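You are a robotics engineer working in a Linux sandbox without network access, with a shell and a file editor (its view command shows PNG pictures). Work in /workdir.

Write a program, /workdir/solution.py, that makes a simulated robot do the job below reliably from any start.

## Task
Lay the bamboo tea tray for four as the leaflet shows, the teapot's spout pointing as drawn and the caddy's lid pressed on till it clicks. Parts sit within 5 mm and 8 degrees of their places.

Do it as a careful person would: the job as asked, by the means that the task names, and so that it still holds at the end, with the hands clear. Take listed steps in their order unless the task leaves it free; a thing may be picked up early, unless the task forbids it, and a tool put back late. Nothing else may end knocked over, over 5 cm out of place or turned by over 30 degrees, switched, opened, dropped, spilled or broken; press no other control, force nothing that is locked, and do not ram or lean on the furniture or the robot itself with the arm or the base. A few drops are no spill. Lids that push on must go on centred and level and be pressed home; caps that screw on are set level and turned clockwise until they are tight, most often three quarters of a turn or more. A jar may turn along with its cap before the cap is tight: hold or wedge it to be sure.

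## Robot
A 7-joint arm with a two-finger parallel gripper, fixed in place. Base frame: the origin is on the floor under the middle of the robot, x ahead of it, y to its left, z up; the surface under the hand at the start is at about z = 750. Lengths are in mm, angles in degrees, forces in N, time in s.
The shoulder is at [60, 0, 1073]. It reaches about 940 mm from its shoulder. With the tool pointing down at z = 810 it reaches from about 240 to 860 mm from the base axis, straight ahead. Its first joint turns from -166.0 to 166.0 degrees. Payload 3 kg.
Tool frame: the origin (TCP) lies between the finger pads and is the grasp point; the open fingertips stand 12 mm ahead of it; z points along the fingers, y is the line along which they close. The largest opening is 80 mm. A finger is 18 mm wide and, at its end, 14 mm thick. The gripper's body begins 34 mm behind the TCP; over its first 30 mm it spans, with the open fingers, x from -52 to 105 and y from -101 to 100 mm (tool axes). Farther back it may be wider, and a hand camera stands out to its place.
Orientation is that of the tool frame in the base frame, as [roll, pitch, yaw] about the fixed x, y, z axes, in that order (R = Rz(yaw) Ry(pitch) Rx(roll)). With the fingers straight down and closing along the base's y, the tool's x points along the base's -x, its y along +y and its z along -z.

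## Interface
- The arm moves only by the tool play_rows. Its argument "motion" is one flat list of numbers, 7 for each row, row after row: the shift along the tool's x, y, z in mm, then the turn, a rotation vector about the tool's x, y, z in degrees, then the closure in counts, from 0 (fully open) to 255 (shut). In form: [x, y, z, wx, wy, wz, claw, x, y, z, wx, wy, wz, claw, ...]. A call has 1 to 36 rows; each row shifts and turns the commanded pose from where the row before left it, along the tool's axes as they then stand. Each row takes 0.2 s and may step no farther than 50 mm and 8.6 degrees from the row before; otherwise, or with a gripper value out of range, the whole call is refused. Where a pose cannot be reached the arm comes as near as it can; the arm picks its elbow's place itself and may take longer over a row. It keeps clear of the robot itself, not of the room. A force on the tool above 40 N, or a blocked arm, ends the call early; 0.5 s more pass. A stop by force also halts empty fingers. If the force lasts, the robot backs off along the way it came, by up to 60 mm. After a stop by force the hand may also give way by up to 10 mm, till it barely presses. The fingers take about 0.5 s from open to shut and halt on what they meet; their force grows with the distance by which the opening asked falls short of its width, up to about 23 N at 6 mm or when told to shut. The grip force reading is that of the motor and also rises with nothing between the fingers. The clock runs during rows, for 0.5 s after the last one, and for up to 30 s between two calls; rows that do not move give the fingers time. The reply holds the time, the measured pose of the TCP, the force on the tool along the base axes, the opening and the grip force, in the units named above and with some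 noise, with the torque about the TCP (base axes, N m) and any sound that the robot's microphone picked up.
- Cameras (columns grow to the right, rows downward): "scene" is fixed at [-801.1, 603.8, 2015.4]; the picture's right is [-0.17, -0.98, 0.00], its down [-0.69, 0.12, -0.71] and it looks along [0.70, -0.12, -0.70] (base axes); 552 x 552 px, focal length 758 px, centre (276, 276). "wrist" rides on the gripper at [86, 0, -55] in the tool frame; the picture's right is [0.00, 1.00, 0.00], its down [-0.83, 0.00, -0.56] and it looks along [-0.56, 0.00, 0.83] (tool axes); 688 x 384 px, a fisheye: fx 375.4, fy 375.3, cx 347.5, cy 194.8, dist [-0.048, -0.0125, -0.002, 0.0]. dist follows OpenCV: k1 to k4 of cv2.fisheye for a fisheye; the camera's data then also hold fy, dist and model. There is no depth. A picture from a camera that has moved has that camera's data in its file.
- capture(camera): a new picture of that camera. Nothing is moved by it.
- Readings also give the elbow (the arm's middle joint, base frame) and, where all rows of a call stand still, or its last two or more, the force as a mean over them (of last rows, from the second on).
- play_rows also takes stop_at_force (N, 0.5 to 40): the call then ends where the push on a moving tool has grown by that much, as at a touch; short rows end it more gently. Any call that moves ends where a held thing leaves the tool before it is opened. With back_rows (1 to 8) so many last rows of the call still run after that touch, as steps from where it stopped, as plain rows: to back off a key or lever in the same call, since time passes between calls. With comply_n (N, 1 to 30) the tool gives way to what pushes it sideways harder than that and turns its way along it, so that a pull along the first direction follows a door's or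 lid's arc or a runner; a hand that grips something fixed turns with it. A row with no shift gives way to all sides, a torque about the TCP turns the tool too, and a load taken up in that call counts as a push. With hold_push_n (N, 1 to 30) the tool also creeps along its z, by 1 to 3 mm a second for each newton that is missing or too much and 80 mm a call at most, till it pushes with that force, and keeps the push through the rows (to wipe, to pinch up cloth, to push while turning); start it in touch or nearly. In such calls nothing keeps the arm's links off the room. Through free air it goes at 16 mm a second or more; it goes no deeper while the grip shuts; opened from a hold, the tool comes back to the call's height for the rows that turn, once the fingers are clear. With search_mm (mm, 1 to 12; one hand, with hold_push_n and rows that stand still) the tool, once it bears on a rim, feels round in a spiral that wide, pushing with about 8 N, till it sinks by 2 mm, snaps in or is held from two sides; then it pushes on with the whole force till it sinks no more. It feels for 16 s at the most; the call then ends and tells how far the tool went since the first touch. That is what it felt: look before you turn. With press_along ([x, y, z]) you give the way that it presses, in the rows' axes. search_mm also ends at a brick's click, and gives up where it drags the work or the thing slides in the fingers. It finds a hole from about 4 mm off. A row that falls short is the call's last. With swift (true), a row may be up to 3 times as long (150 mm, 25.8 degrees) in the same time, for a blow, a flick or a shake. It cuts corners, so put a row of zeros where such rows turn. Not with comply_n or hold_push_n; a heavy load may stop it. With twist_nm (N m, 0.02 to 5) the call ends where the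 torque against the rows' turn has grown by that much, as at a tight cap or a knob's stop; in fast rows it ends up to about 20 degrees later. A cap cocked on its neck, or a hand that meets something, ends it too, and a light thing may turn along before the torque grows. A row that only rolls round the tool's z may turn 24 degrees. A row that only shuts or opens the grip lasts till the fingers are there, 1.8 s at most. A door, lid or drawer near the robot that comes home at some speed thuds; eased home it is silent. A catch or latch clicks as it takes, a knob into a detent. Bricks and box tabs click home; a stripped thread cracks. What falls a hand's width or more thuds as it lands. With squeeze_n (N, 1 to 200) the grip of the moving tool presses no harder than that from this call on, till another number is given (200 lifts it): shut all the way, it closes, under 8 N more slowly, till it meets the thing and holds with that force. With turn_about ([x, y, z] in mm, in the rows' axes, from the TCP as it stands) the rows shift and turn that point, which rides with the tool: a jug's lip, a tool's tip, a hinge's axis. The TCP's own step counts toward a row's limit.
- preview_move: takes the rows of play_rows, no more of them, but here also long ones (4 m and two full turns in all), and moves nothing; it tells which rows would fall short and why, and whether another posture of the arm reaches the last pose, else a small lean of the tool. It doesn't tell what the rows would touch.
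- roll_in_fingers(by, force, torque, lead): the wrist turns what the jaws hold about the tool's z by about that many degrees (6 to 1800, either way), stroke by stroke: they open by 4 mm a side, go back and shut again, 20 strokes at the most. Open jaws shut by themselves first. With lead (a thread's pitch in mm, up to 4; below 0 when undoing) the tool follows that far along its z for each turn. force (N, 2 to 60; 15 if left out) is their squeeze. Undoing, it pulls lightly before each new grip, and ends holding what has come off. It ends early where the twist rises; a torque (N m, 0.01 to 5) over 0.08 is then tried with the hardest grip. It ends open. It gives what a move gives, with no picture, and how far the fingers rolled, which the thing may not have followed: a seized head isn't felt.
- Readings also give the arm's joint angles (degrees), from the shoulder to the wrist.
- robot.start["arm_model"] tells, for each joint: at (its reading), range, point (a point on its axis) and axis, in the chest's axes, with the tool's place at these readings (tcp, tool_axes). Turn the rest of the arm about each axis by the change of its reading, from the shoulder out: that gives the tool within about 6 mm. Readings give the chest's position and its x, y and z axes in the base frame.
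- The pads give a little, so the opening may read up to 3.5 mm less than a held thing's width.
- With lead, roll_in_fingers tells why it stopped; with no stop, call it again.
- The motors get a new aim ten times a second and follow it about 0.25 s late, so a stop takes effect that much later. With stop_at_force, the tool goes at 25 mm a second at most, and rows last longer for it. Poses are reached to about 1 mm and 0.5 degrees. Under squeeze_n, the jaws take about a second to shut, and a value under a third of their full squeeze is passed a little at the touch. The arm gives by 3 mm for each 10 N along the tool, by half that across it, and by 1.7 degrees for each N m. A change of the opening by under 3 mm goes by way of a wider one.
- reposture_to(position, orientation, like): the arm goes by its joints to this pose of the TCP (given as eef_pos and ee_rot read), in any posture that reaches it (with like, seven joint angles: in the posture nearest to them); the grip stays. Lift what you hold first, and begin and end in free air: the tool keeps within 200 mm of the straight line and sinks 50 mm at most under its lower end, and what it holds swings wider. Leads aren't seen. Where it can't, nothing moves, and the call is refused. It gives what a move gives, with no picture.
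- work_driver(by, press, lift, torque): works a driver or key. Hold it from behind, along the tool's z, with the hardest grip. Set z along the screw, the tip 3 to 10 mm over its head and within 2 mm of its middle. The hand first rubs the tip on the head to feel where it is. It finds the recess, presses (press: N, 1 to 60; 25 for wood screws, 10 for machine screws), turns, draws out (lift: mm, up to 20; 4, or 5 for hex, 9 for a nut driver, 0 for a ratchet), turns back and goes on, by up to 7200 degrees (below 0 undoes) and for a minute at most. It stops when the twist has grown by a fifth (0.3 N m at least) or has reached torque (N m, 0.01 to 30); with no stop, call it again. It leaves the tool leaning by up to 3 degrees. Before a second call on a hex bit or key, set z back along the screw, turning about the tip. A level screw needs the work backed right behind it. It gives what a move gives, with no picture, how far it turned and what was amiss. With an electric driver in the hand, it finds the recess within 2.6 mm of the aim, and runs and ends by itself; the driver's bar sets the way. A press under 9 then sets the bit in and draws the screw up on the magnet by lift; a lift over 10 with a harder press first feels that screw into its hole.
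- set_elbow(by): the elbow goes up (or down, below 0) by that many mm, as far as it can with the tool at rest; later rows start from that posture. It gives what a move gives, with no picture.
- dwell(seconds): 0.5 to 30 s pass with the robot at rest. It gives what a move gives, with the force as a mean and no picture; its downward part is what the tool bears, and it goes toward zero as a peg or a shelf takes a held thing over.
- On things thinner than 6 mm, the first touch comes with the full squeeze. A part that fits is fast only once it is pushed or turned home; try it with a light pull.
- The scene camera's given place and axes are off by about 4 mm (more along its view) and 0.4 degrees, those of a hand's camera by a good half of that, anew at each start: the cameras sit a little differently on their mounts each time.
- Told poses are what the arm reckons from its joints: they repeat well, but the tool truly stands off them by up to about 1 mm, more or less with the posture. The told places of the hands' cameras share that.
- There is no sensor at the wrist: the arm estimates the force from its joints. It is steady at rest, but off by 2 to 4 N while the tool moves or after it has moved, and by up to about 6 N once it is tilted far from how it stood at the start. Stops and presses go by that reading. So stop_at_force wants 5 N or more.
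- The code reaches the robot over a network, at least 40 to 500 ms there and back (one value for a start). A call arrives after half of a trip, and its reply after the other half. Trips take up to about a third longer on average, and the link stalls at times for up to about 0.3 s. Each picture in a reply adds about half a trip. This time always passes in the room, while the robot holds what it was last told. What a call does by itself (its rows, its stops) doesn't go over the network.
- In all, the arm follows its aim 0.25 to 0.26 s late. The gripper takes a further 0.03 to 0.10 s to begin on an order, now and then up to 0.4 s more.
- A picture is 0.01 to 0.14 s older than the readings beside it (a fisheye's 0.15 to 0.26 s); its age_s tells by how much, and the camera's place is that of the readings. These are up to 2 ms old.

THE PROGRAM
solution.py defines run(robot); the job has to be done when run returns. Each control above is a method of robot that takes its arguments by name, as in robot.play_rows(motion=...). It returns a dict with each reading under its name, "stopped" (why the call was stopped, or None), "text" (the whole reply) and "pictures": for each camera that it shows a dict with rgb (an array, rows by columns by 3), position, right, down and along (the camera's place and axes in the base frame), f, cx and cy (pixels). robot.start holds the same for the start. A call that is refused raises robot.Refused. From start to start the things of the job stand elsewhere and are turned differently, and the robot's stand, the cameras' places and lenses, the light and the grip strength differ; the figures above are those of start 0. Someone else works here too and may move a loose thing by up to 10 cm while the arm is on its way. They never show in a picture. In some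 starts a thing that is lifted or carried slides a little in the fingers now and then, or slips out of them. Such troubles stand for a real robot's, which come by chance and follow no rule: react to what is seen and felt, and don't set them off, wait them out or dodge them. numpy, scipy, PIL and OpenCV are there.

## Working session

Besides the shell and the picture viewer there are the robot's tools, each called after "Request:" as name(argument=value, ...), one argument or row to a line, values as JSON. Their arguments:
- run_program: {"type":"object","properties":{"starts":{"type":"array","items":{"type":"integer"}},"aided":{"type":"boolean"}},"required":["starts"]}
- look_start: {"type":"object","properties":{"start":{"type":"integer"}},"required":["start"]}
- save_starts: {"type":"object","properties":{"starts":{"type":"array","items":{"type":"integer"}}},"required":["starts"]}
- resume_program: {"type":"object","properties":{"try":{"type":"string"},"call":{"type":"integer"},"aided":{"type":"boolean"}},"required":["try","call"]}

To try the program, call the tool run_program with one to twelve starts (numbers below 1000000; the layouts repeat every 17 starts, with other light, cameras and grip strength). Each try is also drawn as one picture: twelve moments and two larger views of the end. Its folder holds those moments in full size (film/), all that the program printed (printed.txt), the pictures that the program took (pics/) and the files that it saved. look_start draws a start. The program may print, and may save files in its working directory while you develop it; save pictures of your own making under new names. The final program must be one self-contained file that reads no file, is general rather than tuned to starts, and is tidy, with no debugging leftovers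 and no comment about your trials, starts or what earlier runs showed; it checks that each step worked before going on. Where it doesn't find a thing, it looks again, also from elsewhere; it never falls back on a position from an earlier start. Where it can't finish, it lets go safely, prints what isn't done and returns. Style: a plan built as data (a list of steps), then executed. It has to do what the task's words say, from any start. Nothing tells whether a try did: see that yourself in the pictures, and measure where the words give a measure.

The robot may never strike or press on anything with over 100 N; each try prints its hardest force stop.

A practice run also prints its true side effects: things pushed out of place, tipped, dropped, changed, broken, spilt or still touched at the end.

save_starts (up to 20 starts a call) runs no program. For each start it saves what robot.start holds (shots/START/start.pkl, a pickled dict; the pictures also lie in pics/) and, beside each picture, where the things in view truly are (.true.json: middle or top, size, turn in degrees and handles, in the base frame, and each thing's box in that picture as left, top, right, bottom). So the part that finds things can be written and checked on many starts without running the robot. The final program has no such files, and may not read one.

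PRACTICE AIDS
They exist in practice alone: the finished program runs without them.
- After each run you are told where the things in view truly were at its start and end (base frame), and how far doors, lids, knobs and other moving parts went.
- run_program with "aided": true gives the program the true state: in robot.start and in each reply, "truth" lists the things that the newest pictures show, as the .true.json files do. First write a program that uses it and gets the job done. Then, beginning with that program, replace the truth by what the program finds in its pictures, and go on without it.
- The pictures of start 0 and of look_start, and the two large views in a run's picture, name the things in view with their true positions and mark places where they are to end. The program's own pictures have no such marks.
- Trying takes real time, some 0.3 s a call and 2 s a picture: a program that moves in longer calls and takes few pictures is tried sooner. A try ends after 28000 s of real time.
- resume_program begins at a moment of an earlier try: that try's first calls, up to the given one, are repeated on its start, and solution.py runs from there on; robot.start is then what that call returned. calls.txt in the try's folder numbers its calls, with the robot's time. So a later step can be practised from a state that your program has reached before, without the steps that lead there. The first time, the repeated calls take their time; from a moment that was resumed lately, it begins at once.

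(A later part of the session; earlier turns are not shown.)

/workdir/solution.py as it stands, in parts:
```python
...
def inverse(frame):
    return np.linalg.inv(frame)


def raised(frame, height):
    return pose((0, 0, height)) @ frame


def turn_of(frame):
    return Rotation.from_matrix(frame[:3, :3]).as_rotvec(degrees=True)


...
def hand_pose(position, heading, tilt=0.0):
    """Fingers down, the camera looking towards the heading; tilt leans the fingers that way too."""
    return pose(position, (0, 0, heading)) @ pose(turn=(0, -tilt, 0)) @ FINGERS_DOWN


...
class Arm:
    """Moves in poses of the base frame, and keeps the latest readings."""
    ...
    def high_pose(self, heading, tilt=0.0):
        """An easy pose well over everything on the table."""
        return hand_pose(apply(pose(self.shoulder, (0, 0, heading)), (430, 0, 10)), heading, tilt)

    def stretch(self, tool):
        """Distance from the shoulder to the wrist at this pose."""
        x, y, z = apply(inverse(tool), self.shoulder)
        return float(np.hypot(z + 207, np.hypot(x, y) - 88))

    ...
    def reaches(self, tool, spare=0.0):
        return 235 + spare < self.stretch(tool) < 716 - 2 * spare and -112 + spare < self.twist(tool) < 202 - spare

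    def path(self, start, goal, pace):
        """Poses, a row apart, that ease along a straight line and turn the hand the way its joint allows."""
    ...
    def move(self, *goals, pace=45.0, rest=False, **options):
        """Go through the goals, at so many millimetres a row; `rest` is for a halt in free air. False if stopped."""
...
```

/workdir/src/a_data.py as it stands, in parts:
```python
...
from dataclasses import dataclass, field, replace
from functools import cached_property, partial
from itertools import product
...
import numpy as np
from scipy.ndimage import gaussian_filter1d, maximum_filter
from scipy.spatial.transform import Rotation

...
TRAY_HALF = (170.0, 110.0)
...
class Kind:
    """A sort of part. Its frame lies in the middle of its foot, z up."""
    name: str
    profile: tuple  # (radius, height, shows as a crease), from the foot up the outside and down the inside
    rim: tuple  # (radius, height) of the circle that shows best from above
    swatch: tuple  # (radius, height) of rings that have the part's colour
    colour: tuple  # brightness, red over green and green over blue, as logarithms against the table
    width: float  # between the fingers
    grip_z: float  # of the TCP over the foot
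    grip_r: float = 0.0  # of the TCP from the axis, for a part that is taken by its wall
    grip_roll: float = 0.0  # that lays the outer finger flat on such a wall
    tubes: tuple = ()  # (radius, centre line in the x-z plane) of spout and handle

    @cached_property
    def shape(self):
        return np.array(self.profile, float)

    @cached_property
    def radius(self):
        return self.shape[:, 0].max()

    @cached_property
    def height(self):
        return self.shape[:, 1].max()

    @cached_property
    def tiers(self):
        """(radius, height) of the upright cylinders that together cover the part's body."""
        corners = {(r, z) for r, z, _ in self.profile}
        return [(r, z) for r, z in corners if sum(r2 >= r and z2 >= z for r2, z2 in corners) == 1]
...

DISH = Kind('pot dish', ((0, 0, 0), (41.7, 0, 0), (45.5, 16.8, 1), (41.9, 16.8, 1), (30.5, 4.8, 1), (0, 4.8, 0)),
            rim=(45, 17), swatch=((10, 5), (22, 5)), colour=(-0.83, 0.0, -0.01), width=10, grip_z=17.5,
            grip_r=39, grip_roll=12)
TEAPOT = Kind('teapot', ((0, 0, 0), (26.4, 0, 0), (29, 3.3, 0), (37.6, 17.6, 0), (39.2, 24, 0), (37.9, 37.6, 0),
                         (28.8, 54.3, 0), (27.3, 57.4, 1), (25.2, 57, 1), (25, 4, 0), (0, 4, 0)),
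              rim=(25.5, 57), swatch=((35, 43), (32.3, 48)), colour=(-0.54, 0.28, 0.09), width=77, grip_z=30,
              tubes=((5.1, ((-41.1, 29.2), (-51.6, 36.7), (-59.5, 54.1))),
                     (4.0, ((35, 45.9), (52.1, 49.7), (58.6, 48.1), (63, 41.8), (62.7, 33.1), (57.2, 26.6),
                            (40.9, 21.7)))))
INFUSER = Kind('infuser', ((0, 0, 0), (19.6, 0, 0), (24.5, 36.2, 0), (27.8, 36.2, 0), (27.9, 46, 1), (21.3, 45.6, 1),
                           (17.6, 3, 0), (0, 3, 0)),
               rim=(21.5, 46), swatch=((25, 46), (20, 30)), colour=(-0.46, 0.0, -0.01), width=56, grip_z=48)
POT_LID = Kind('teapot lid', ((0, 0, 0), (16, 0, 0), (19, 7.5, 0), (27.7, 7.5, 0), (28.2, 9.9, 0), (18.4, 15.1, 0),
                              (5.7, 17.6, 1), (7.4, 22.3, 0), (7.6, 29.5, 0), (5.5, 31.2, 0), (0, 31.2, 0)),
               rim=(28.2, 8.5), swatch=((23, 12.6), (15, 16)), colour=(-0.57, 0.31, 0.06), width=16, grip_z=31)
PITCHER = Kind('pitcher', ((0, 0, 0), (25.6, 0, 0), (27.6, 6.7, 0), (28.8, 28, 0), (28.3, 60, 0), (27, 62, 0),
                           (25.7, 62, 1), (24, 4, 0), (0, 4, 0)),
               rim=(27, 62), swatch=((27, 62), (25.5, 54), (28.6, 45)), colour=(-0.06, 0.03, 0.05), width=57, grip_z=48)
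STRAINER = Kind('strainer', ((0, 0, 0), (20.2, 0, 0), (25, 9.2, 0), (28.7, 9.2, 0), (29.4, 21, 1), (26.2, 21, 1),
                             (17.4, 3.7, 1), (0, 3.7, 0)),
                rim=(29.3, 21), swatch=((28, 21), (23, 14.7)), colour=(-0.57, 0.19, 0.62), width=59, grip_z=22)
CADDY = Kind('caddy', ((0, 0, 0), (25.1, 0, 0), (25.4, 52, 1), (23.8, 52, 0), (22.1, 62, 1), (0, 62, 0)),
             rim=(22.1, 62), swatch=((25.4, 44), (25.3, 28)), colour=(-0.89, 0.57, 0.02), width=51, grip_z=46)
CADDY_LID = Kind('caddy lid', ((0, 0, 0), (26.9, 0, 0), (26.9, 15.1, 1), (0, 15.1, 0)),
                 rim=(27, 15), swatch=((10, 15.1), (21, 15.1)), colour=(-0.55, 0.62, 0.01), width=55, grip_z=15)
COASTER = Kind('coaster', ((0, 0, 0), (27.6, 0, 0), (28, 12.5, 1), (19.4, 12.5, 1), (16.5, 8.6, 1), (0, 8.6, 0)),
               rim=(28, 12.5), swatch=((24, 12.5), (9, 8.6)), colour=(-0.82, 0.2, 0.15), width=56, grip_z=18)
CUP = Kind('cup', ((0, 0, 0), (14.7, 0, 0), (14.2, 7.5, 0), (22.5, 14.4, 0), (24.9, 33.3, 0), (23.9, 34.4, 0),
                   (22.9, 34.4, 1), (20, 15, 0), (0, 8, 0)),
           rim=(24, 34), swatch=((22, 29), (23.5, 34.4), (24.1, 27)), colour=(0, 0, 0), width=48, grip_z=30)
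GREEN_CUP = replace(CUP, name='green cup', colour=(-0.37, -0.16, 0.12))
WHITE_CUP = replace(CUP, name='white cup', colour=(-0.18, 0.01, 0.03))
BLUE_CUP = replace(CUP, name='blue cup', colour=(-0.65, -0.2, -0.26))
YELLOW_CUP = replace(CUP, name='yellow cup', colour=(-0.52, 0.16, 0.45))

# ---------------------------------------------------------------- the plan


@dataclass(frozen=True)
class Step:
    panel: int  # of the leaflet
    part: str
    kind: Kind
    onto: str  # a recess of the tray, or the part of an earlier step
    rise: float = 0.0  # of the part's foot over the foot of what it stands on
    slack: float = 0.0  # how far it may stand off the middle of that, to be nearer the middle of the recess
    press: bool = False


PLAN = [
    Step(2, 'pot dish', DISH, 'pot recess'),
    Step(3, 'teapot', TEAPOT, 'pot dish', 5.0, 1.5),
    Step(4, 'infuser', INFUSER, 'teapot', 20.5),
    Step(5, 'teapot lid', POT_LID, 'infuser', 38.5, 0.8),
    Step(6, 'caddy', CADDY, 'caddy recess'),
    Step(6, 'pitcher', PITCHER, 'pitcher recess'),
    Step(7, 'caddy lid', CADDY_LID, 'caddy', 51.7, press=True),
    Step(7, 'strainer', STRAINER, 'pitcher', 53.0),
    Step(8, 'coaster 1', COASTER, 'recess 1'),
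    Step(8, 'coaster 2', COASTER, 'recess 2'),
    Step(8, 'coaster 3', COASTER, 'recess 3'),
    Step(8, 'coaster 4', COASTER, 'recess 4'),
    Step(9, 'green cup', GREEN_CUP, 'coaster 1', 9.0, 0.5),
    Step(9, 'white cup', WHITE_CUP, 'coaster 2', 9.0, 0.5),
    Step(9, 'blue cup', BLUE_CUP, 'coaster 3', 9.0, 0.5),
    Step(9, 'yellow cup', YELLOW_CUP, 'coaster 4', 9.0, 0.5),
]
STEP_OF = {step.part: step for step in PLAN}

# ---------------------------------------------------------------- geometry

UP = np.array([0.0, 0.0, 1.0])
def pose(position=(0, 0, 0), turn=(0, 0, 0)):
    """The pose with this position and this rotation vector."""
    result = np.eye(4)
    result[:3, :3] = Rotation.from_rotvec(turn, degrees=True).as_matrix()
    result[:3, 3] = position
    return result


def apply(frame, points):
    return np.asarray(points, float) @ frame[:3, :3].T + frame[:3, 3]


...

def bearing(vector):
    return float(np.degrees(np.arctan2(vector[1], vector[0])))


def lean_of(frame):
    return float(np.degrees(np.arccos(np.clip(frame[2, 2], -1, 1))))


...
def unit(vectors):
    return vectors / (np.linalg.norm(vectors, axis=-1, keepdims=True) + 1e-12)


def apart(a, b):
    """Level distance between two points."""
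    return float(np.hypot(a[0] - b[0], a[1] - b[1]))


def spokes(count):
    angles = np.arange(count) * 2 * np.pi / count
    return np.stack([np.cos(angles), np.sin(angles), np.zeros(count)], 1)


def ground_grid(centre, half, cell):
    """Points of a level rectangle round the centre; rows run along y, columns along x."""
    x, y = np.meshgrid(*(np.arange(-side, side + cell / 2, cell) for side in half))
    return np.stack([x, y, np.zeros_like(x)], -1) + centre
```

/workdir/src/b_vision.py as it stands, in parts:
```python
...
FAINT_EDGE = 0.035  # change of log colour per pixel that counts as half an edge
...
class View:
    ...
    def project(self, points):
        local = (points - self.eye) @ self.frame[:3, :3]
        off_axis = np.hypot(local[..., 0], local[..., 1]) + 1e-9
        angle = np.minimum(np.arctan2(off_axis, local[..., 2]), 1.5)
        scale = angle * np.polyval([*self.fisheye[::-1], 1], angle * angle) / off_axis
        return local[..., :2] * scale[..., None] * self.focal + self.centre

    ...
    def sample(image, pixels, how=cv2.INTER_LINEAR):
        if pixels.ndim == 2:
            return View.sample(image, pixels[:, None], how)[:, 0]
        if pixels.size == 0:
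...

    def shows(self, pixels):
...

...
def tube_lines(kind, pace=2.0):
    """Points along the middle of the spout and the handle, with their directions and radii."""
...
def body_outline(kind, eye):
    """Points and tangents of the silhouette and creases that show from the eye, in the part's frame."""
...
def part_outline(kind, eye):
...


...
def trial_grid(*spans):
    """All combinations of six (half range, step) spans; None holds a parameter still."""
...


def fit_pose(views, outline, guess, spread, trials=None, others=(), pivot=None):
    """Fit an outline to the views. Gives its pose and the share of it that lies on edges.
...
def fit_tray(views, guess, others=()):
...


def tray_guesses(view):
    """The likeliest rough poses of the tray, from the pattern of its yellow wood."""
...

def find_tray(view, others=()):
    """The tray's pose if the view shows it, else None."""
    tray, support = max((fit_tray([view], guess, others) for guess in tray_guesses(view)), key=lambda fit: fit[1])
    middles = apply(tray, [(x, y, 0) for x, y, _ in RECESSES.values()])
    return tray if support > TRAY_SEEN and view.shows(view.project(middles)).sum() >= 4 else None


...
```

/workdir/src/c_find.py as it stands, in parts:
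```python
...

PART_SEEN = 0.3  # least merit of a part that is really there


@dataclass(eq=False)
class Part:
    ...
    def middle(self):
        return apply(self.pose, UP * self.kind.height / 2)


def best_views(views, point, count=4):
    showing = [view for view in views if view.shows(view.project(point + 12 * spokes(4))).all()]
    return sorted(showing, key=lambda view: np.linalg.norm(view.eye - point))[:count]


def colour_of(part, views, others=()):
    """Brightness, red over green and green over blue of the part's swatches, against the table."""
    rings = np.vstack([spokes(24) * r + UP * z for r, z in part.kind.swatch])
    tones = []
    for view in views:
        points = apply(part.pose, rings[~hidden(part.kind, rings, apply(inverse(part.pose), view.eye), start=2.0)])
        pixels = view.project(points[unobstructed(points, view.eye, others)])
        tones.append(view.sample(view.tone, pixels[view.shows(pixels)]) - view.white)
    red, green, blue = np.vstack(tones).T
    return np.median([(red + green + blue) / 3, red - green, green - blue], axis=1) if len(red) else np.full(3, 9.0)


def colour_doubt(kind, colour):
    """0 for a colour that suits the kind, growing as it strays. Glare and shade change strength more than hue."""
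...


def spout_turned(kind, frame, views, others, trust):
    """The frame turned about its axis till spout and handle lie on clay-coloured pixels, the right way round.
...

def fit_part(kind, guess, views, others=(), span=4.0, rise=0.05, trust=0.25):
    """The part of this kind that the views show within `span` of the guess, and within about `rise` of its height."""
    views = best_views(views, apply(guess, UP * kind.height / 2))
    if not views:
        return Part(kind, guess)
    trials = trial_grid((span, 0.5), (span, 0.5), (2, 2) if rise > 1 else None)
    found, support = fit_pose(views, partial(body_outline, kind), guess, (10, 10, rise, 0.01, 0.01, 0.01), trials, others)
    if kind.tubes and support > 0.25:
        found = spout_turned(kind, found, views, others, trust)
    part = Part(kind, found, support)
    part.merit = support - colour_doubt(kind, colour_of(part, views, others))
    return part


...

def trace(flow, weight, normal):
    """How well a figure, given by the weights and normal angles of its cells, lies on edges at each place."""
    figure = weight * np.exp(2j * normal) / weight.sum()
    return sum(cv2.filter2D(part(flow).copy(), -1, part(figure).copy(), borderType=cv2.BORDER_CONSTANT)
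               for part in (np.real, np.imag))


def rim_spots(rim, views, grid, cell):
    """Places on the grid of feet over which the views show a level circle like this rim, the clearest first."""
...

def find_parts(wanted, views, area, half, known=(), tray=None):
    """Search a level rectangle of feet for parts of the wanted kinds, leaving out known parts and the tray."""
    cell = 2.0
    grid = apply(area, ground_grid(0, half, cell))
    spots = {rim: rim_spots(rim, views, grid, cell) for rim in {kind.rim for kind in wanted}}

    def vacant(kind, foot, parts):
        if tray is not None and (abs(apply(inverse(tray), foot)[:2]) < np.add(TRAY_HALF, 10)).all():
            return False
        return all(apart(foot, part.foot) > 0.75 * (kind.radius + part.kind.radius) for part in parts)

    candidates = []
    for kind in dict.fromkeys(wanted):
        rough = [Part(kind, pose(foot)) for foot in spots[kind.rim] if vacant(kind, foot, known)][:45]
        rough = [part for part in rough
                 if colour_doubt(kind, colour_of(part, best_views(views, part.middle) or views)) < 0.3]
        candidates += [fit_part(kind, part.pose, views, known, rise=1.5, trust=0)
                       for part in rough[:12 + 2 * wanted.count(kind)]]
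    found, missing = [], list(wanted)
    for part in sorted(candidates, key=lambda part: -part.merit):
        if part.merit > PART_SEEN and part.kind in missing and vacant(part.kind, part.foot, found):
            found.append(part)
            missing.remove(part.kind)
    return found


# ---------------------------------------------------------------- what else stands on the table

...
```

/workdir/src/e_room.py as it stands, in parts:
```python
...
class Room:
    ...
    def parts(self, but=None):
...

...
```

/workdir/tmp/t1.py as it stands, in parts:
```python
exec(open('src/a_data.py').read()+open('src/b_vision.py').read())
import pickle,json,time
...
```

```bash
cd /workdir && cp -r src src_v1 && cat src/[a-d]*.py > solution.py && cat >> solution.py <<'E'
def run(robot):
    arm = Arm(robot); out = open('log.txt', 'w')
    arm.move(arm.high_pose(0))
    for tilt in (-70, -55, -40, 25, 40):
        for r in (330, 450, 600, 750):
            for tw in range(-110, 201, 31):
                goal = hand_pose((r, 0, 785), tw, tilt)
                line = [arm.aim] + arm.path(arm.aim, raised(goal, 80), 45)[1::2] + [goal]
                rows = []
                for a, b in zip(line, line[1:]):
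                    s = inverse(a) @ b; rows += [*s[:3, 3], *turn_of(s), 0]
                rep = robot.preview_move(motion=[float(v) for v in rows])
                print(tilt, r, tw, arm.reaches(goal), round(arm.stretch(goal)), {k: v for k, v in rep.items() if k != 'pictures'}, file=out)
E
```

```text
(no output)
```

Request:
run_program(
  starts=[0],
  aided=true,
)

```text
start 0: the program ran to its end; ended at 30 s after 221 calls; force stops 0; side effects: none; picture: runs/010_start0/film.png
truly, at the start (base frame, mm): bamboo tea tray middle [416.0, 394.0, 766.0], turned -45.0 degrees; pot dish middle [149.0, 369.0, 758.0], turned 176.0 degrees; teapot middle [118.0, 621.0, 782.0], turned -48.0 degrees; infuser middle [23.0, 570.0, 777.0], turned -48.0 degrees; teapot lid middle [82.0, 465.0, 769.0], turned 33.0 degrees; tea pitcher middle [326.0, 727.0, 781.0], turned 149.0 degrees; tea strainer middle [221.0, 666.0, 764.0], turned -153.0 degrees; tea caddy middle [804.0, 256.0, 781.0], turned -58.0 degrees; coaster middle [272.0, 271.0, 756.0], turned 28.0 degrees; tea cup middle [730.0, 306.0, 767.0], turned -131.0 degrees; coaster middle [665.0, 71.0, 760.0], turned -130.0 degrees; tea cup middle [588.0, 229.0, 771.0], turned -45.0 degrees; coaster middle [360.0, 171.0, 756.0], turned -156.0 degrees; tea cup middle [706.0, 132.0, 771.0], turned -139.0 degrees; coaster middle [517.0, 42.0, 760.0], turned 81.0 degrees; tea cup middle [813.0, 68.0, 767.0], turned 46.0 degrees
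truly, at the end (base frame, mm): bamboo tea tray middle [416.0, 394.0, 766.0], turned -45.0 degrees; pot dish middle [149.0, 369.0, 758.0], turned 176.0 degrees; teapot middle [118.0, 621.0, 782.0], turned -48.0 degrees; infuser middle [23.0, 570.0, 777.0], turned -48.0 degrees; teapot lid middle [82.0, 465.0, 769.0], turned 33.0 degrees; tea pitcher middle [326.0, 727.0, 781.0], turned 149.0 degrees; tea strainer middle [221.0, 666.0, 764.0], turned -153.0 degrees; tea caddy middle [804.0, 256.0, 781.0], turned -58.0 degrees; coaster middle [272.0, 271.0, 756.0], turned 28.0 degrees; tea cup middle [730.0, 306.0, 767.0], turned -131.0 degrees; coaster middle [665.0, 71.0, 760.0], turned -130.0 degrees; tea cup middle [588.0, 229.0, 771.0], turned -45.0 degrees; coaster middle [360.0, 171.0, 756.0], turned -156.0 degrees; tea cup middle [706.0, 132.0, 771.0], turned -139.0 degrees; coaster middle [517.0, 42.0, 760.0], turned 81.0 degrees; tea cup middle [813.0, 68.0, 767.0], turned 46.0 degrees
```

```bash
cd /workdir; head -c 900 runs/010_start0/log.txt; echo; python3 - <<'E'
import re,collections
c=collections.Counter();rows=collections.defaultdict(str)
for l in open('/workdir/runs/010_start0/log.txt'):
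    a=l.split(' ',5);t=re.sub(r'-?\d+\.?\d*','N',a[5]);c[t]+=1
for t,n in c.most_common(6): print(n,t[:500])
print(len(c))
E
```

```text
-70 330 -110 True 262 {'stopped': None, 'text': 'every row is in reach', 'every row is in reach': '', 'truth': [{'name': 'bamboo tea tray', 'centre': [416.0, 394.0, 766.0], 'size': [340.0, 220.0, 32.0], 'yaw': -45.0, 'tilt': 0, 'foot_top_z': [750.0, 782.0]}, {'name': 'pot dish', 'centre': [149.0, 369.0, 758.0], 'size': [91.0, 91.0, 17.0], 'yaw': 176.0, 'tilt': 0, 'foot_top_z': [750.0, 767.0]}, {'name': 'teapot', 'centre': [118.0, 621.0, 782.0], 'size': [133.0, 78.0, 57.0], 'yaw': -48.0, 'tilt': 0, 'foot_top_z': [754.0, 811.0]}, {'name': 'infuser', 'centre': [23.0, 570.0, 777.0], 'size': [56.0, 56.0, 46.0], 'yaw': -48.0, 'tilt': 0, 'foot_top_z': [754.0, 800.0]}, {'name': 'teapot lid', 'centre': [82.0, 465.0, 769.0], 'size': [57.0, 57.0, 31.0], 'yaw': 33.0, 'tilt': 0, 'foot_top_z': [754.0, 785.0]}, {'name': 'tea pitcher', 'centre': [326.0, 727.0, 781.0], 'size': [57.0, 57.0, 62.0], 'yaw': 
187 {'stopped': None, 'text': 'every row is in reach', 'every row is in reach': '', 'truth': [{'name': 'bamboo tea tray', 'centre': [N, N, N], 'size': [N, N, N], 'yaw': N, 'tilt': N, 'foot_top_z': [N, N]}, {'name': 'pot dish', 'centre': [N, N, N], 'size': [N, N, N], 'yaw': N, 'tilt': N, 'foot_top_z': [N, N]}, {'name': 'teapot', 'centre': [N, N, N], 'size': [N, N, N], 'yaw': N, 'tilt': N, 'foot_top_z': [N, N]}, {'name': 'infuser', 'centre': [N, N, N], 'size': [N, N, N], 'yaw': N, 'tilt': N, 'foot_top
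5 {'stopped': None, 'text': 'would fall short: row N, N, N (row N: joint N at its end (N is at the shoulder); short by N mm and N degrees; another posture of the arm reaches the last pose)', 'would fall short': 'row N, N, N (row N: joint N at its end (N is at the shoulder); short by N mm and N degrees; another posture of the arm reaches the last pose)', 'truth': [{'name': 'bamboo tea tray', 'centre': [N, N, N], 'size': [N, N, N], 'yaw': N, 'tilt': N, 'foot_top_z': [N, N]}, {'name': 'pot dish', 'ce
4 {'stopped': None, 'text': 'would fall short: row N, N, N (row N: the arm is stretched; short by N mm and N degrees; no clear posture reaches the last pose from here)', 'would fall short': 'row N, N, N (row N: the arm is stretched; short by N mm and N degrees; no clear posture reaches the last pose from here)', 'truth': [{'name': 'bamboo tea tray', 'centre': [N, N, N], 'size': [N, N, N], 'yaw': N, 'tilt': N, 'foot_top_z': [N, N]}, {'name': 'pot dish', 'centre': [N, N, N], 'size': [N, N, N], 'yaw'
4 {'stopped': None, 'text': 'would fall short: row N, N (row N: the arm is stretched; short by N mm and N degrees; no clear posture reaches the last pose from here; it does with the tool turned by [N, N, N] degrees about the base axes)', 'would fall short': 'row N, N (row N: the arm is stretched; short by N mm and N degrees; no clear posture reaches the last pose from here; it does with the tool turned by [N, N, N] degrees about the base axes)', 'truth': [{'name': 'bamboo tea tray', 'centre': [N, 
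3 {'stopped': None, 'text': 'would fall short: row N, N (row N: joint N at its end (N is at the shoulder); short by N mm and N degrees; another posture of the arm reaches the last pose)', 'would fall short': 'row N, N (row N: joint N at its end (N is at the shoulder); short by N mm and N degrees; another posture of the arm reaches the last pose)', 'truth': [{'name': 'bamboo tea tray', 'centre': [N, N, N], 'size': [N, N, N], 'yaw': N, 'tilt': N, 'foot_top_z': [N, N]}, {'name': 'pot dish', 'centre':
2 {'stopped': None, 'text': 'would fall short: row N, N, N, N (row N: joint N at its end (N is at the shoulder); short by N mm and N degrees; another posture of the arm reaches the last pose)', 'would fall short': 'row N, N, N, N (row N: joint N at its end (N is at the shoulder); short by N mm and N degrees; another posture of the arm reaches the last pose)', 'truth': [{'name': 'bamboo tea tray', 'centre': [N, N, N], 'size': [N, N, N], 'yaw': N, 'tilt': N, 'foot_top_z': [N, N]}, {'name': 'pot dish
18
```

```bash
cd /workdir && python3 - <<'E'
import re,collections
rows=collections.defaultdict(str)
for l in open('/workdir/runs/010_start0/log.txt'):
    a=l.split(' ',5);t=a[5][:200]
    ok='every row' in t;m=re.search(r'joint (\d)',t)
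    rows[a[0],a[1]]+=' '+('.' if ok else m[1] if m else 'S' if 'stretched' in t else '?')+(' ' if a[3]=='True' else 'x')
print('twist',list(range(-110,201,31)))
for k,v in rows.items(): print(*[f'{x:>4}' for x in k],v)
E
grep -o "'text': 'would[^']*'" runs/010_start0/log.txt | grep -v 'stretched\|at its end' | head -3
```

```text
twist [-110, -79, -48, -17, 14, 45, 76, 107, 138, 169, 200]
 -70  330  .  .  .  .  .  .  .  .  4x ?x ?x
 -70  450  .  .  .  .  .  .  .  .  .  .  5 
 -70  600  .  .  .  .  .  .  .  .  .  .  5 
 -70  750  .  .  Sx Sx Sx Sx .  .  .  .  2 
 -55  330  .x .  .  .  .  .  .  .x 4x 4x 4x
 -55  450  .  .  .  .  .  .  .  .  .  .  . 
 -55  600  .  .  .  .  .  .  .  .  .  .  . 
 -55  750  .  .  Sx Sx Sx Sx .  .  .  .  . 
 -40  330  .x .  .  .  .  .  .  .x ?x ?x ?x
 -40  450  .  .  .  .  .  .  .  .  .  .  . 
 -40  600  .  .  .  .  .  .  .  .  .  .  . 
 -40  750  .  .  .  Sx Sx .x .  .  .  .  . 
  25  330  .  .x 4x 4x 4x 4x .x .  .  .  . 
  25  450  .  .  .  .  .  .  .  .  .  .  . 
  25  600  .  .  .  .  .  .  .  .  .  .  . 
  25  750  .  .  .  .  .  .  .  .  .  .  . 
  40  330  .  .x ?x ?x 4x 4x .x .  .  .  . 
  40  450  .  .  .  .  .  .  .  .  .  .  . 
  40  600  .  .  .  .  .  .  .  .  .  .  . 
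  40  750  .  .  .  .  .  .  .  .  Sx Sx Sx
```

```bash
cd /workdir && python3 - <<'E'
import re
def sub(f,a,b,n=1):
    s=open(f).read(); assert s.count(a)>=1,(f,a); open(f,'w').write(s.replace(a,b) if n==0 else s.replace(a,b,n))
A='src/a_data.py'
sub(A,"from functools import cached_property, partial","from functools import cached_property, lru_cache, partial")
sub(A,"from scipy.ndimage import gaussian_filter1d, maximum_filter\n","from numpy.lib.stride_tricks import sliding_window_view\nfrom scipy.ndimage import gaussian_filter, gaussian_filter1d, maximum_filter\nfrom scipy.sparse.csgraph import dijkstra\n")
sub(A,"    grip_r: float = 0.0","    waists: tuple = ()  # heights at which it can be held across when it has fallen over\n    grip_r: float = 0.0")
sub(A,'''    @cached_property
    def section(self):''','''    @cached_property
    def skin(self):
        """Points on the part's outside."""
        line, _, radii = tube_lines(self, 8.0)
        return np.vstack([r * spokes(20) + UP * z for r, z, _ in self.profile[1:self.shape[:, 1].argmax() + 1]]
                         + [line + radii[:, None] * side for side in spokes(4)[:, ::-1]])

    @cached_property
    def section(self):''')
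s=open(A).read()
a=s.index("DISH = Kind(");b=s.index("GREEN_CUP =")
s=s[:a]+'''DISH = Kind(
    'pot dish', ((0, 0, 0), (41.7, 0, 0), (45.5, 16.8, 1), (41.9, 16.8, 1), (30.5, 4.8, 1), (0, 4.8, 0)),
    rim=(45, 17), swatch=((10, 5), (22, 5)), colour=(-0.83, 0.0, -0.01),
    width=11, grip_z=18.2, grip_r=39, grip_roll=12)
TEAPOT = Kind(
    'teapot', ((0, 0, 0), (26.4, 0, 0), (29, 3.3, 0), (37.6, 17.6, 0), (39.2, 24, 0), (37.9, 37.6, 0), (28.8, 54.3, 0),
               (27.3, 57.4, 1), (25.2, 57, 1), (25, 4, 0), (0, 4, 0)),
    rim=(25.5, 57), swatch=((35, 43), (32.3, 48)), colour=(-0.54, 0.28, 0.09),
    width=77.5, grip_z=30, waists=(28,),
    tubes=((5.1, ((-41.1, 29.2), (-51.6, 36.7), (-59.5, 54.1))),
           (4.0, ((35, 45.9), (52.1, 49.7), (58.6, 48.1), (63, 41.8), (62.7, 33.1), (57.2, 26.6), (40.9, 21.7)))))
INFUSER = Kind(
    'infuser', ((0, 0, 0), (19.6, 0, 0), (24.5, 36.2, 0), (27.8, 36.2, 0), (27.9, 46, 1), (21.3, 45.6, 1), (17.6, 3, 0),
                (0, 3, 0)),
    rim=(21.5, 46), swatch=((25, 46), (20, 30)), colour=(-0.46, 0.0, -0.01),
    width=56, grip_z=48, waists=(39, 28))
POT_LID = Kind(
    'teapot lid', ((0, 0, 0), (16, 0, 0), (19, 7.5, 0), (27.7, 7.5, 0), (28.2, 9.9, 0), (18.4, 15.1, 0), (5.7, 17.6, 1),
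                   (7.4, 22.3, 0), (7.6, 29.5, 0), (5.5, 31.2, 0), (0, 31.2, 0)),
    rim=(28.2, 8.5), swatch=((23, 12.6), (15, 16)), colour=(-0.57, 0.31, 0.06),
    width=16, grip_z=31, waists=(9,))
PITCHER = Kind(
    'pitcher', ((0, 0, 0), (25.6, 0, 0), (27.6, 6.7, 0), (28.8, 28, 0), (28.3, 60, 0), (27, 62, 0), (25.7, 62, 1),
                (24, 4, 0), (0, 4, 0)),
    rim=(27, 62), swatch=((27, 62), (25.5, 54), (28.6, 45)), colour=(-0.06, 0.03, 0.05),
    width=57, grip_z=48, waists=(38, 27))
STRAINER = Kind(
    'strainer', ((0, 0, 0), (20.2, 0, 0), (25, 9.2, 0), (28.7, 9.2, 0), (29.4, 21, 1), (26.2, 21, 1), (17.4, 3.7, 1),
                 (0, 3.7, 0)),
    rim=(29.3, 21), swatch=((28, 21), (23, 14.7)), colour=(-0.57, 0.19, 0.62),
    width=59, grip_z=22, waists=(15,))
CADDY = Kind(
    'caddy', ((0, 0, 0), (25.1, 0, 0), (25.4, 52, 1), (23.8, 52, 0), (22.1, 62, 1), (0, 62, 0)),
    rim=(22.1, 62), swatch=((25.4, 44), (25.3, 28)), colour=(-0.89, 0.57, 0.02),
    width=51, grip_z=46, waists=(38, 26))
CADDY_LID = Kind(
    'caddy lid', ((0, 0, 0), (26.9, 0, 0), (26.9, 15.1, 1), (0, 15.1, 0)),
    rim=(27, 15), swatch=((10, 15.1), (21, 15.1)), colour=(-0.55, 0.62, 0.01),
    width=54.5, grip_z=15, waists=(8, 13))
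COASTER = Kind(
    'coaster', ((0, 0, 0), (27.6, 0, 0), (28, 12.5, 1), (19.4, 12.5, 1), (16.5, 8.6, 1), (0, 8.6, 0)),
    rim=(28, 12.5), swatch=((24, 12.5), (9, 8.6)), colour=(-0.82, 0.2, 0.15),
    width=55.5, grip_z=18, waists=(7, 12))
CUP = Kind(
    'cup', ((0, 0, 0), (14.7, 0, 0), (14.2, 7.5, 0), (22.5, 14.4, 0), (24.9, 33.3, 0), (23.9, 34.4, 0), (22.9, 34.4, 1),
            (20, 15, 0), (0, 8, 0)),
    rim=(24, 34), swatch=((22, 29), (23.5, 34.4), (24.1, 27)), colour=(0, 0, 0),
    width=48.5, grip_z=30, waists=(25,))
'''+s[b:]
a=s.index("@dataclass(frozen=True)\nclass Step");b=s.index("# ---------------------------------------------------------------- geometry")
s=s[:a]+'''@dataclass(frozen=True)
class Step:
    action: str  # the method of Job that does it
    part: str
    kind: Kind
    onto: str  # a recess of the tray, or the part of an earlier step
    rise: float = 0.0  # of the part's foot over the foot of what it stands on
    slack: float = 0.0  # how far it may stand off the middle of that, to be nearer the middle of the recess


PLAN = [
    Step('lay', 'pot dish', DISH, 'pot recess'),
    Step('lay', 'teapot', TEAPOT, 'pot dish', 5.0, 1.5),
    Step('lay', 'infuser', INFUSER, 'teapot', 21.0),
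    Step('lay', 'teapot lid', POT_LID, 'infuser', 38.7, 0.8),
    Step('lay', 'caddy', CADDY, 'caddy recess'),
    Step('lay', 'pitcher', PITCHER, 'pitcher recess'),
    Step('lay', 'caddy lid', CADDY_LID, 'caddy', 53.2),
    Step('press', 'caddy lid', CADDY_LID, 'caddy', 53.2),
    Step('lay', 'strainer', STRAINER, 'pitcher', 53.0),
    Step('lay', 'coaster 1', COASTER, 'recess 1'),
    Step('lay', 'coaster 2', COASTER, 'recess 2'),
    Step('lay', 'coaster 3', COASTER, 'recess 3'),
    Step('lay', 'coaster 4', COASTER, 'recess 4'),
    Step('lay', 'green cup', GREEN_CUP, 'coaster 1', 9.0, 0.5),
    Step('lay', 'white cup', WHITE_CUP, 'coaster 2', 9.0, 0.5),
    Step('lay', 'blue cup', BLUE_CUP, 'coaster 3', 9.0, 0.5),
    Step('lay', 'yellow cup', YELLOW_CUP, 'coaster 4', 9.0, 0.5),
]
STEP_OF = {step.part: step for step in PLAN if step.action == 'lay'}

'''+s[b:]
s=s.replace('''def bearing(vector):''','''def turn_between(a, b):
    """The least rotation vector that turns one direction into another."""
    return unit(np.cross(a, b)) * np.degrees(np.arccos(np.clip(unit(a) @ unit(b), -1, 1)))


def turned_about(point, turn, frame):
    return pose(point, turn) @ pose(-point) @ frame


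def bearing(vector):''')
open(A,'w').write(s)

B='src/b_vision.py'
sub(B,'''def find_tray(view, others=()):
    """The tray's pose if the view shows it, else None."""
    tray, support = max((fit_tray([view], guess, others) for guess in tray_guesses(view)), key=lambda fit: fit[1])
''','''def find_tray(view, load=()):
    """The tray's pose if the view shows it, else None. The parts on it are given in its own frame."""
    fits = [fit_tray([view], guess, [part.moved(guess) for part in load]) for guess in tray_guesses(view)]
    tray, support = max(fits, key=lambda fit: fit[1])
''')

C='src/c_find.py'
sub(C,"PART_SEEN = 0.3  # least merit of a part that is really there\n","PART_SEEN = 0.3  # least merit of a part that is really there\nFALLEN = 22.0  # a part that leans more than this has to be stood up before it can be laid\n")
sub(C,'''        return apply(self.pose, UP * self.kind.height / 2)
''','''        return apply(self.pose, UP * self.kind.height / 2)

    @property
    def skin(self):
        return apply(self.pose, self.kind.skin)

    @property
    def fallen(self):
        return lean_of(self.pose) > FALLEN

    def moved(self, frame):
        return replace(self, pose=frame @ self.pose)

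    def overlaps(self, other):
        """Whether the two lie over one another, seen from above."""
        return apart(self.middle, other.middle) < 0.75 * (self.kind.radius + other.kind.radius)
''')
sub(C,'''    rings = np.vstack([spokes(24) * r + UP * z for r, z in part.kind.swatch])
''','''    swatch = (part.kind.shape[1:, :2] + part.kind.shape[:-1, :2])[:4] / 2 if part.fallen else part.kind.swatch
    rings = np.vstack([spokes(24) * r + UP * z for r, z in swatch])
''')
s=open(C).read()
a=s.index("def fit_part(");b=s.index("def trace(")
s=s[:a]+'''def judged(kind, frame, support, views, others, trust):
    """The part whose body was fitted at this frame, with its spout found and its merit."""
    if kind.tubes and support > 0.25:
        frame = spout_turned(kind, frame, views, others, trust)
    part = Part(kind, frame, support)
    part.merit = support - colour_doubt(kind, colour_of(part, views, others))
    return part


def fit_part(guess, views, others=(), span=4.0, rise=0.05, trust=0.25):
    """The part that the views show within `span` of the guess, within about `rise` of its height, leaning like it."""
    views = best_views(views, guess.middle)
    if not views:
        return Part(guess.kind, guess.pose)
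    trials = trial_grid((span, 0.5), (span, 0.5), (2, 2) if rise > 1 else None)
    fit = fit_pose(views, partial(body_outline, guess.kind), guess.pose, (10, 10, rise, 0.01, 0.01, 0.01), trials,
                   others, pivot=pose(guess.foot))
    return judged(guess.kind, *fit, views, others, trust)


def fit_freely(guess, views, others=()):
    """The same for a part whose height and lean are not known well."""
    views = best_views(views, guess.middle)
    if not views:
        return Part(guess.kind, guess.pose)
    trials = trial_grid(*[(3, 1.5)] * 3, *[(10, 5)] * 2)
    fit = fit_pose(views, partial(body_outline, guess.kind), guess.pose, (8, 8, 8, 15, 15, 0.01), trials, others,
                   pivot=guess.pose @ pose(UP * guess.kind.height / 2))
    return judged(guess.kind, *fit, views, others, 0)


def edge_flow(view, grid):
    """The edges that a view shows on a flat grid, as complex numbers at twice the angle of their normals."""
    pixels = view.project(grid)
    flat = view.sample(view.tone, pixels)
    dx, dy = cv2.Scharr(flat, -1, 1, 0) / 32, cv2.Scharr(flat, -1, 0, 1) / 32
    xx, xy, yy = (dx * dx).sum(2), (dx * dy).sum(2), (dy * dy).sum(2)
    return view.shows(pixels) * (xx - yy + 2j * xy) / (xx + yy + (1.5 * FAINT_EDGE) ** 2)


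def level_edges(views, grid):
    """The edges that the views agree on in a level grid; the steeper views count for more."""
    weights = [view.shows(view.project(grid)) * unit(view.eye - grid)[..., 2] ** 4 for view in views]
    return sum(weight * edge_flow(view, grid) for view, weight in zip(views, weights)) / (sum(weights) + 0.15)


'''+s[b:]
a=s.index("def find_parts(");b=s.index("# ---------------------------------------------------------------- what else")
s=s[:a]+'''def find_parts(wanted, views, area, half, tray):
    """Search a level rectangle of feet round the tray for upright parts of the wanted kinds."""
    cell = 2.0
    grid = apply(area, ground_grid(0, half, cell))
    spots = {rim: rim_spots(rim, views, grid, cell) for rim in {kind.rim for kind in wanted}}
    candidates = []
    for kind in dict.fromkeys(wanted):
        rough = [Part(kind, pose(foot)) for foot in spots[kind.rim] if outside(tray, TRAY_HALF, foot) > 10][:45]
        rough = [part for part in rough
                 if colour_doubt(kind, colour_of(part, best_views(views, part.middle) or views)) < 0.3]
        candidates += [fit_part(part, views, rise=1.5, trust=0) for part in rough[:12 + 2 * wanted.count(kind)]]
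    found, missing = [], list(wanted)
    for part in sorted(candidates, key=lambda part: -part.merit):
        if part.merit > PART_SEEN and part.kind in missing and not any(map(part.overlaps, found)):
            found.append(part)
            missing.remove(part.kind)
    return found


# ---------------------------------------------------------------- finding a part that may lie in any way

SCREEN_CELL = 2.0
SCREEN_REACH = 26  # cells by which a part's middle may lie off the screen's, and its outline off its middle
ATTITUDES = [[pose(turn=lean * hinge) for hinge in spokes(1 + round(19 * np.sin(np.radians(lean))))]
             for lean in range(0, 181, 18)]


def on_screen(frame, distance, points):
    """Where an eye at this distance along the frame's z sees the points on its x-y plane, in complex cells."""
    x, y, z = np.moveaxis(apply(inverse(frame), points), -1, 0)
    return (x + 1j * y) * distance / (distance - z) / SCREEN_CELL


@lru_cache(maxsize=None)
def silhouette(kind, slant, distance):
    """Points and edge flow of a part's outline on a screen through its middle, seen at this angle from its axis."""
    frame = pose(UP * kind.height / 2, (0, -slant, 0))
    points, tangents = body_outline(kind, apply(frame, UP * distance))
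    flat = on_screen(frame, distance, points[::2])
    along = on_screen(frame, distance, (points + 0.1 * tangents)[::2]) - flat
    return flat, -np.exp(2j * np.angle(along))


class Screen:
    """The edges that a view shows round a point, on a plane that faces it, less those of known parts."""

    def __init__(self, view, centre, known):
        self.frame = pose(centre, turn_between(UP, view.eye - centre))
        self.distance = np.linalg.norm(view.eye - centre)
        grid = apply(self.frame, ground_grid(0, [2 * SCREEN_REACH * SCREEN_CELL] * 2, SCREEN_CELL))
        explained = np.zeros(grid.shape[:2], bool)
        explained[self.cells(on_screen(self.frame, self.distance, known), 2 * SCREEN_REACH)] = True
        flow = gaussian_filter(edge_flow(view, grid) * ~maximum_filter(explained, 3), 0.7).astype(np.complex64)
        self.windows = sliding_window_view(flow, [2 * SCREEN_REACH + 1] * 2)

    @staticmethod
    def cells(flat, reach):
        return tuple(np.clip(np.rint(side), -reach, reach).astype(int) + reach for side in (flat.imag, flat.real))

    def match(self, kind, attitudes, middles):
        """How well the part's outline lies on the edges, for each of its attitudes and each place of its middle."""
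        places = self.cells(on_screen(self.frame, self.distance, middles), SCREEN_REACH)
        scores = []
        for attitude in attitudes:
            seen = inverse(self.frame) @ attitude
            points, flow = silhouette(kind, 5 * round(lean_of(seen) / 5), 50 * round(self.distance / 50))
            spin = np.exp(1j * np.radians(bearing(seen[:3, 2])))
            weights = np.conj(flow * spin ** 2).astype(np.complex64) / len(flow)
            scores.append(np.tensordot(weights, self.windows[self.cells(points * spin, SCREEN_REACH)], 1).real[places])
        return np.array(scores)


def find_stray(kind, views, batches, known):
    """Likely poses of a part, the best first. The batches hold places, near one another, that it might rest on."""
    outlines = {view: np.vstack([np.zeros((0, 3))] + [
        apply(part.pose, part_outline(part.kind, apply(inverse(part.pose), view.eye))[0]) for part in known])
        for view in views}
    centring = pose(-UP * kind.height / 2)
    guesses = []
    for rests in batches:
        centre = rests.mean(0) + UP * 20
        screens = [Screen(view, centre, outlines[view]) for view in best_views(views, centre, 3)]
        for attitudes in ATTITUDES if screens else ():
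            middles = rests - UP * apply(attitudes[0] @ centring, kind.skin)[:, 2].min()
            scores = sum(screen.match(kind, attitudes, middles) for screen in screens) / (len(screens) + 0.5)
            guesses += [(row.max(), middles[row.argmax()], attitude) for row, attitude in zip(scores, attitudes)]
    rough = []
    for _, middle, attitude in sorted(guesses, key=lambda guess: -guess[0])[:1500]:
        part = Part(kind, pose(middle) @ attitude @ centring)
        repeats = any(np.linalg.norm(other.middle - middle) < 15 and other.pose[:3, 2] @ attitude[:3, 2] > 0.88
                      for other in rough)
        if len(rough) < 20 and not repeats and colour_doubt(kind, colour_of(part, best_views(views, middle) or views)) < 0.3:
            rough.append(part)
    fits = [fit_freely(part, views, known) for part in rough]
    return sorted((part for part in fits if all(np.linalg.norm(part.middle - other.middle) > 12 for other in known)),
                  key=lambda part: -part.merit)


'''+s[b:]
open(C,'w').write(s)
sub(A,'''def spokes(count):''','''def outside(frame, half, points):
    """How far the points lie outside a rectangle of the frame's x-y plane; below 0 inside."""
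    return (abs(apply(inverse(frame), points)[..., :2]) - half).max(-1)


def spokes(count):''')
E
grep -h '^tray' runs/009*/log.txt | sed 's/.*leaf//' | cut -c1-170
```

```text
 [ -3. 191. -32.][60.  -0.5 -0.9] mats ['[-317.5  -47.5  -21. ][-0. -0.  0.]', '[320. -40. -21.][-0. -0.  0.]'] 16 (0.5, 'teapot lid')
 [ 20. 191. -32.][59.4 10.5 18.1] mats ['[-320.   -92.5  -21. ][0. 0. 6.]', '[317.5 -62.5 -21. ][0. 0. 2.]'] 16 (0.54, 'green cup')
 [ 56. 227. -32.][60.   0.5  0.9] mats ['[-317.5  -42.5  -21. ][0. 0. 0.]', '[320.  -42.5 -21. ][0. 0. 0.]'] 16 (np.float32(0.53), 'green cup')
 [ -9. 179. -32.][59.9  3.1  5.4] mats ['[320. -45. -21.][ 0. -0. -0.]', '[-317.5  -42.5  -21. ][ 0. -0. -0.]'] 16 (0.51, 'blue cup')
 [ 19. 180. -32.][59.9 -4.2 -7.3] mats ['[-330.  -50.  -21.][-0.  0. -0.]', '[312.5 -50.  -21. ][-0.  0. -0.]'] 16 (0.49, 'yellow cup')
 [-48. 233. -32.][59.9 -3.7 -6.3] mats ['[-320.   -42.5  -21. ][0. 0. 0.]', '[320.  -42.5 -21. ][0. 0. 0.]'] 16 (0.46, 'teapot lid')
 [-56. 199. -32.][ 59.7  -6.8 -11.8] mats ['[-317.5  -47.5  -21. ][ 0. -0. -0.]', '[320.  -37.5 -21. ][ 0. -0. -0.]'] 16 (0.44, 'white cup')
 [ 76. 216. -32.][60.  -1.  -1.8] mats ['[320.  -47.5 -21. ][ 0. -0. -0.]', '[-320.   -42.5  -21. ][ 0. -0. -0.]'] 16 (0.41, 'blue cup')
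```

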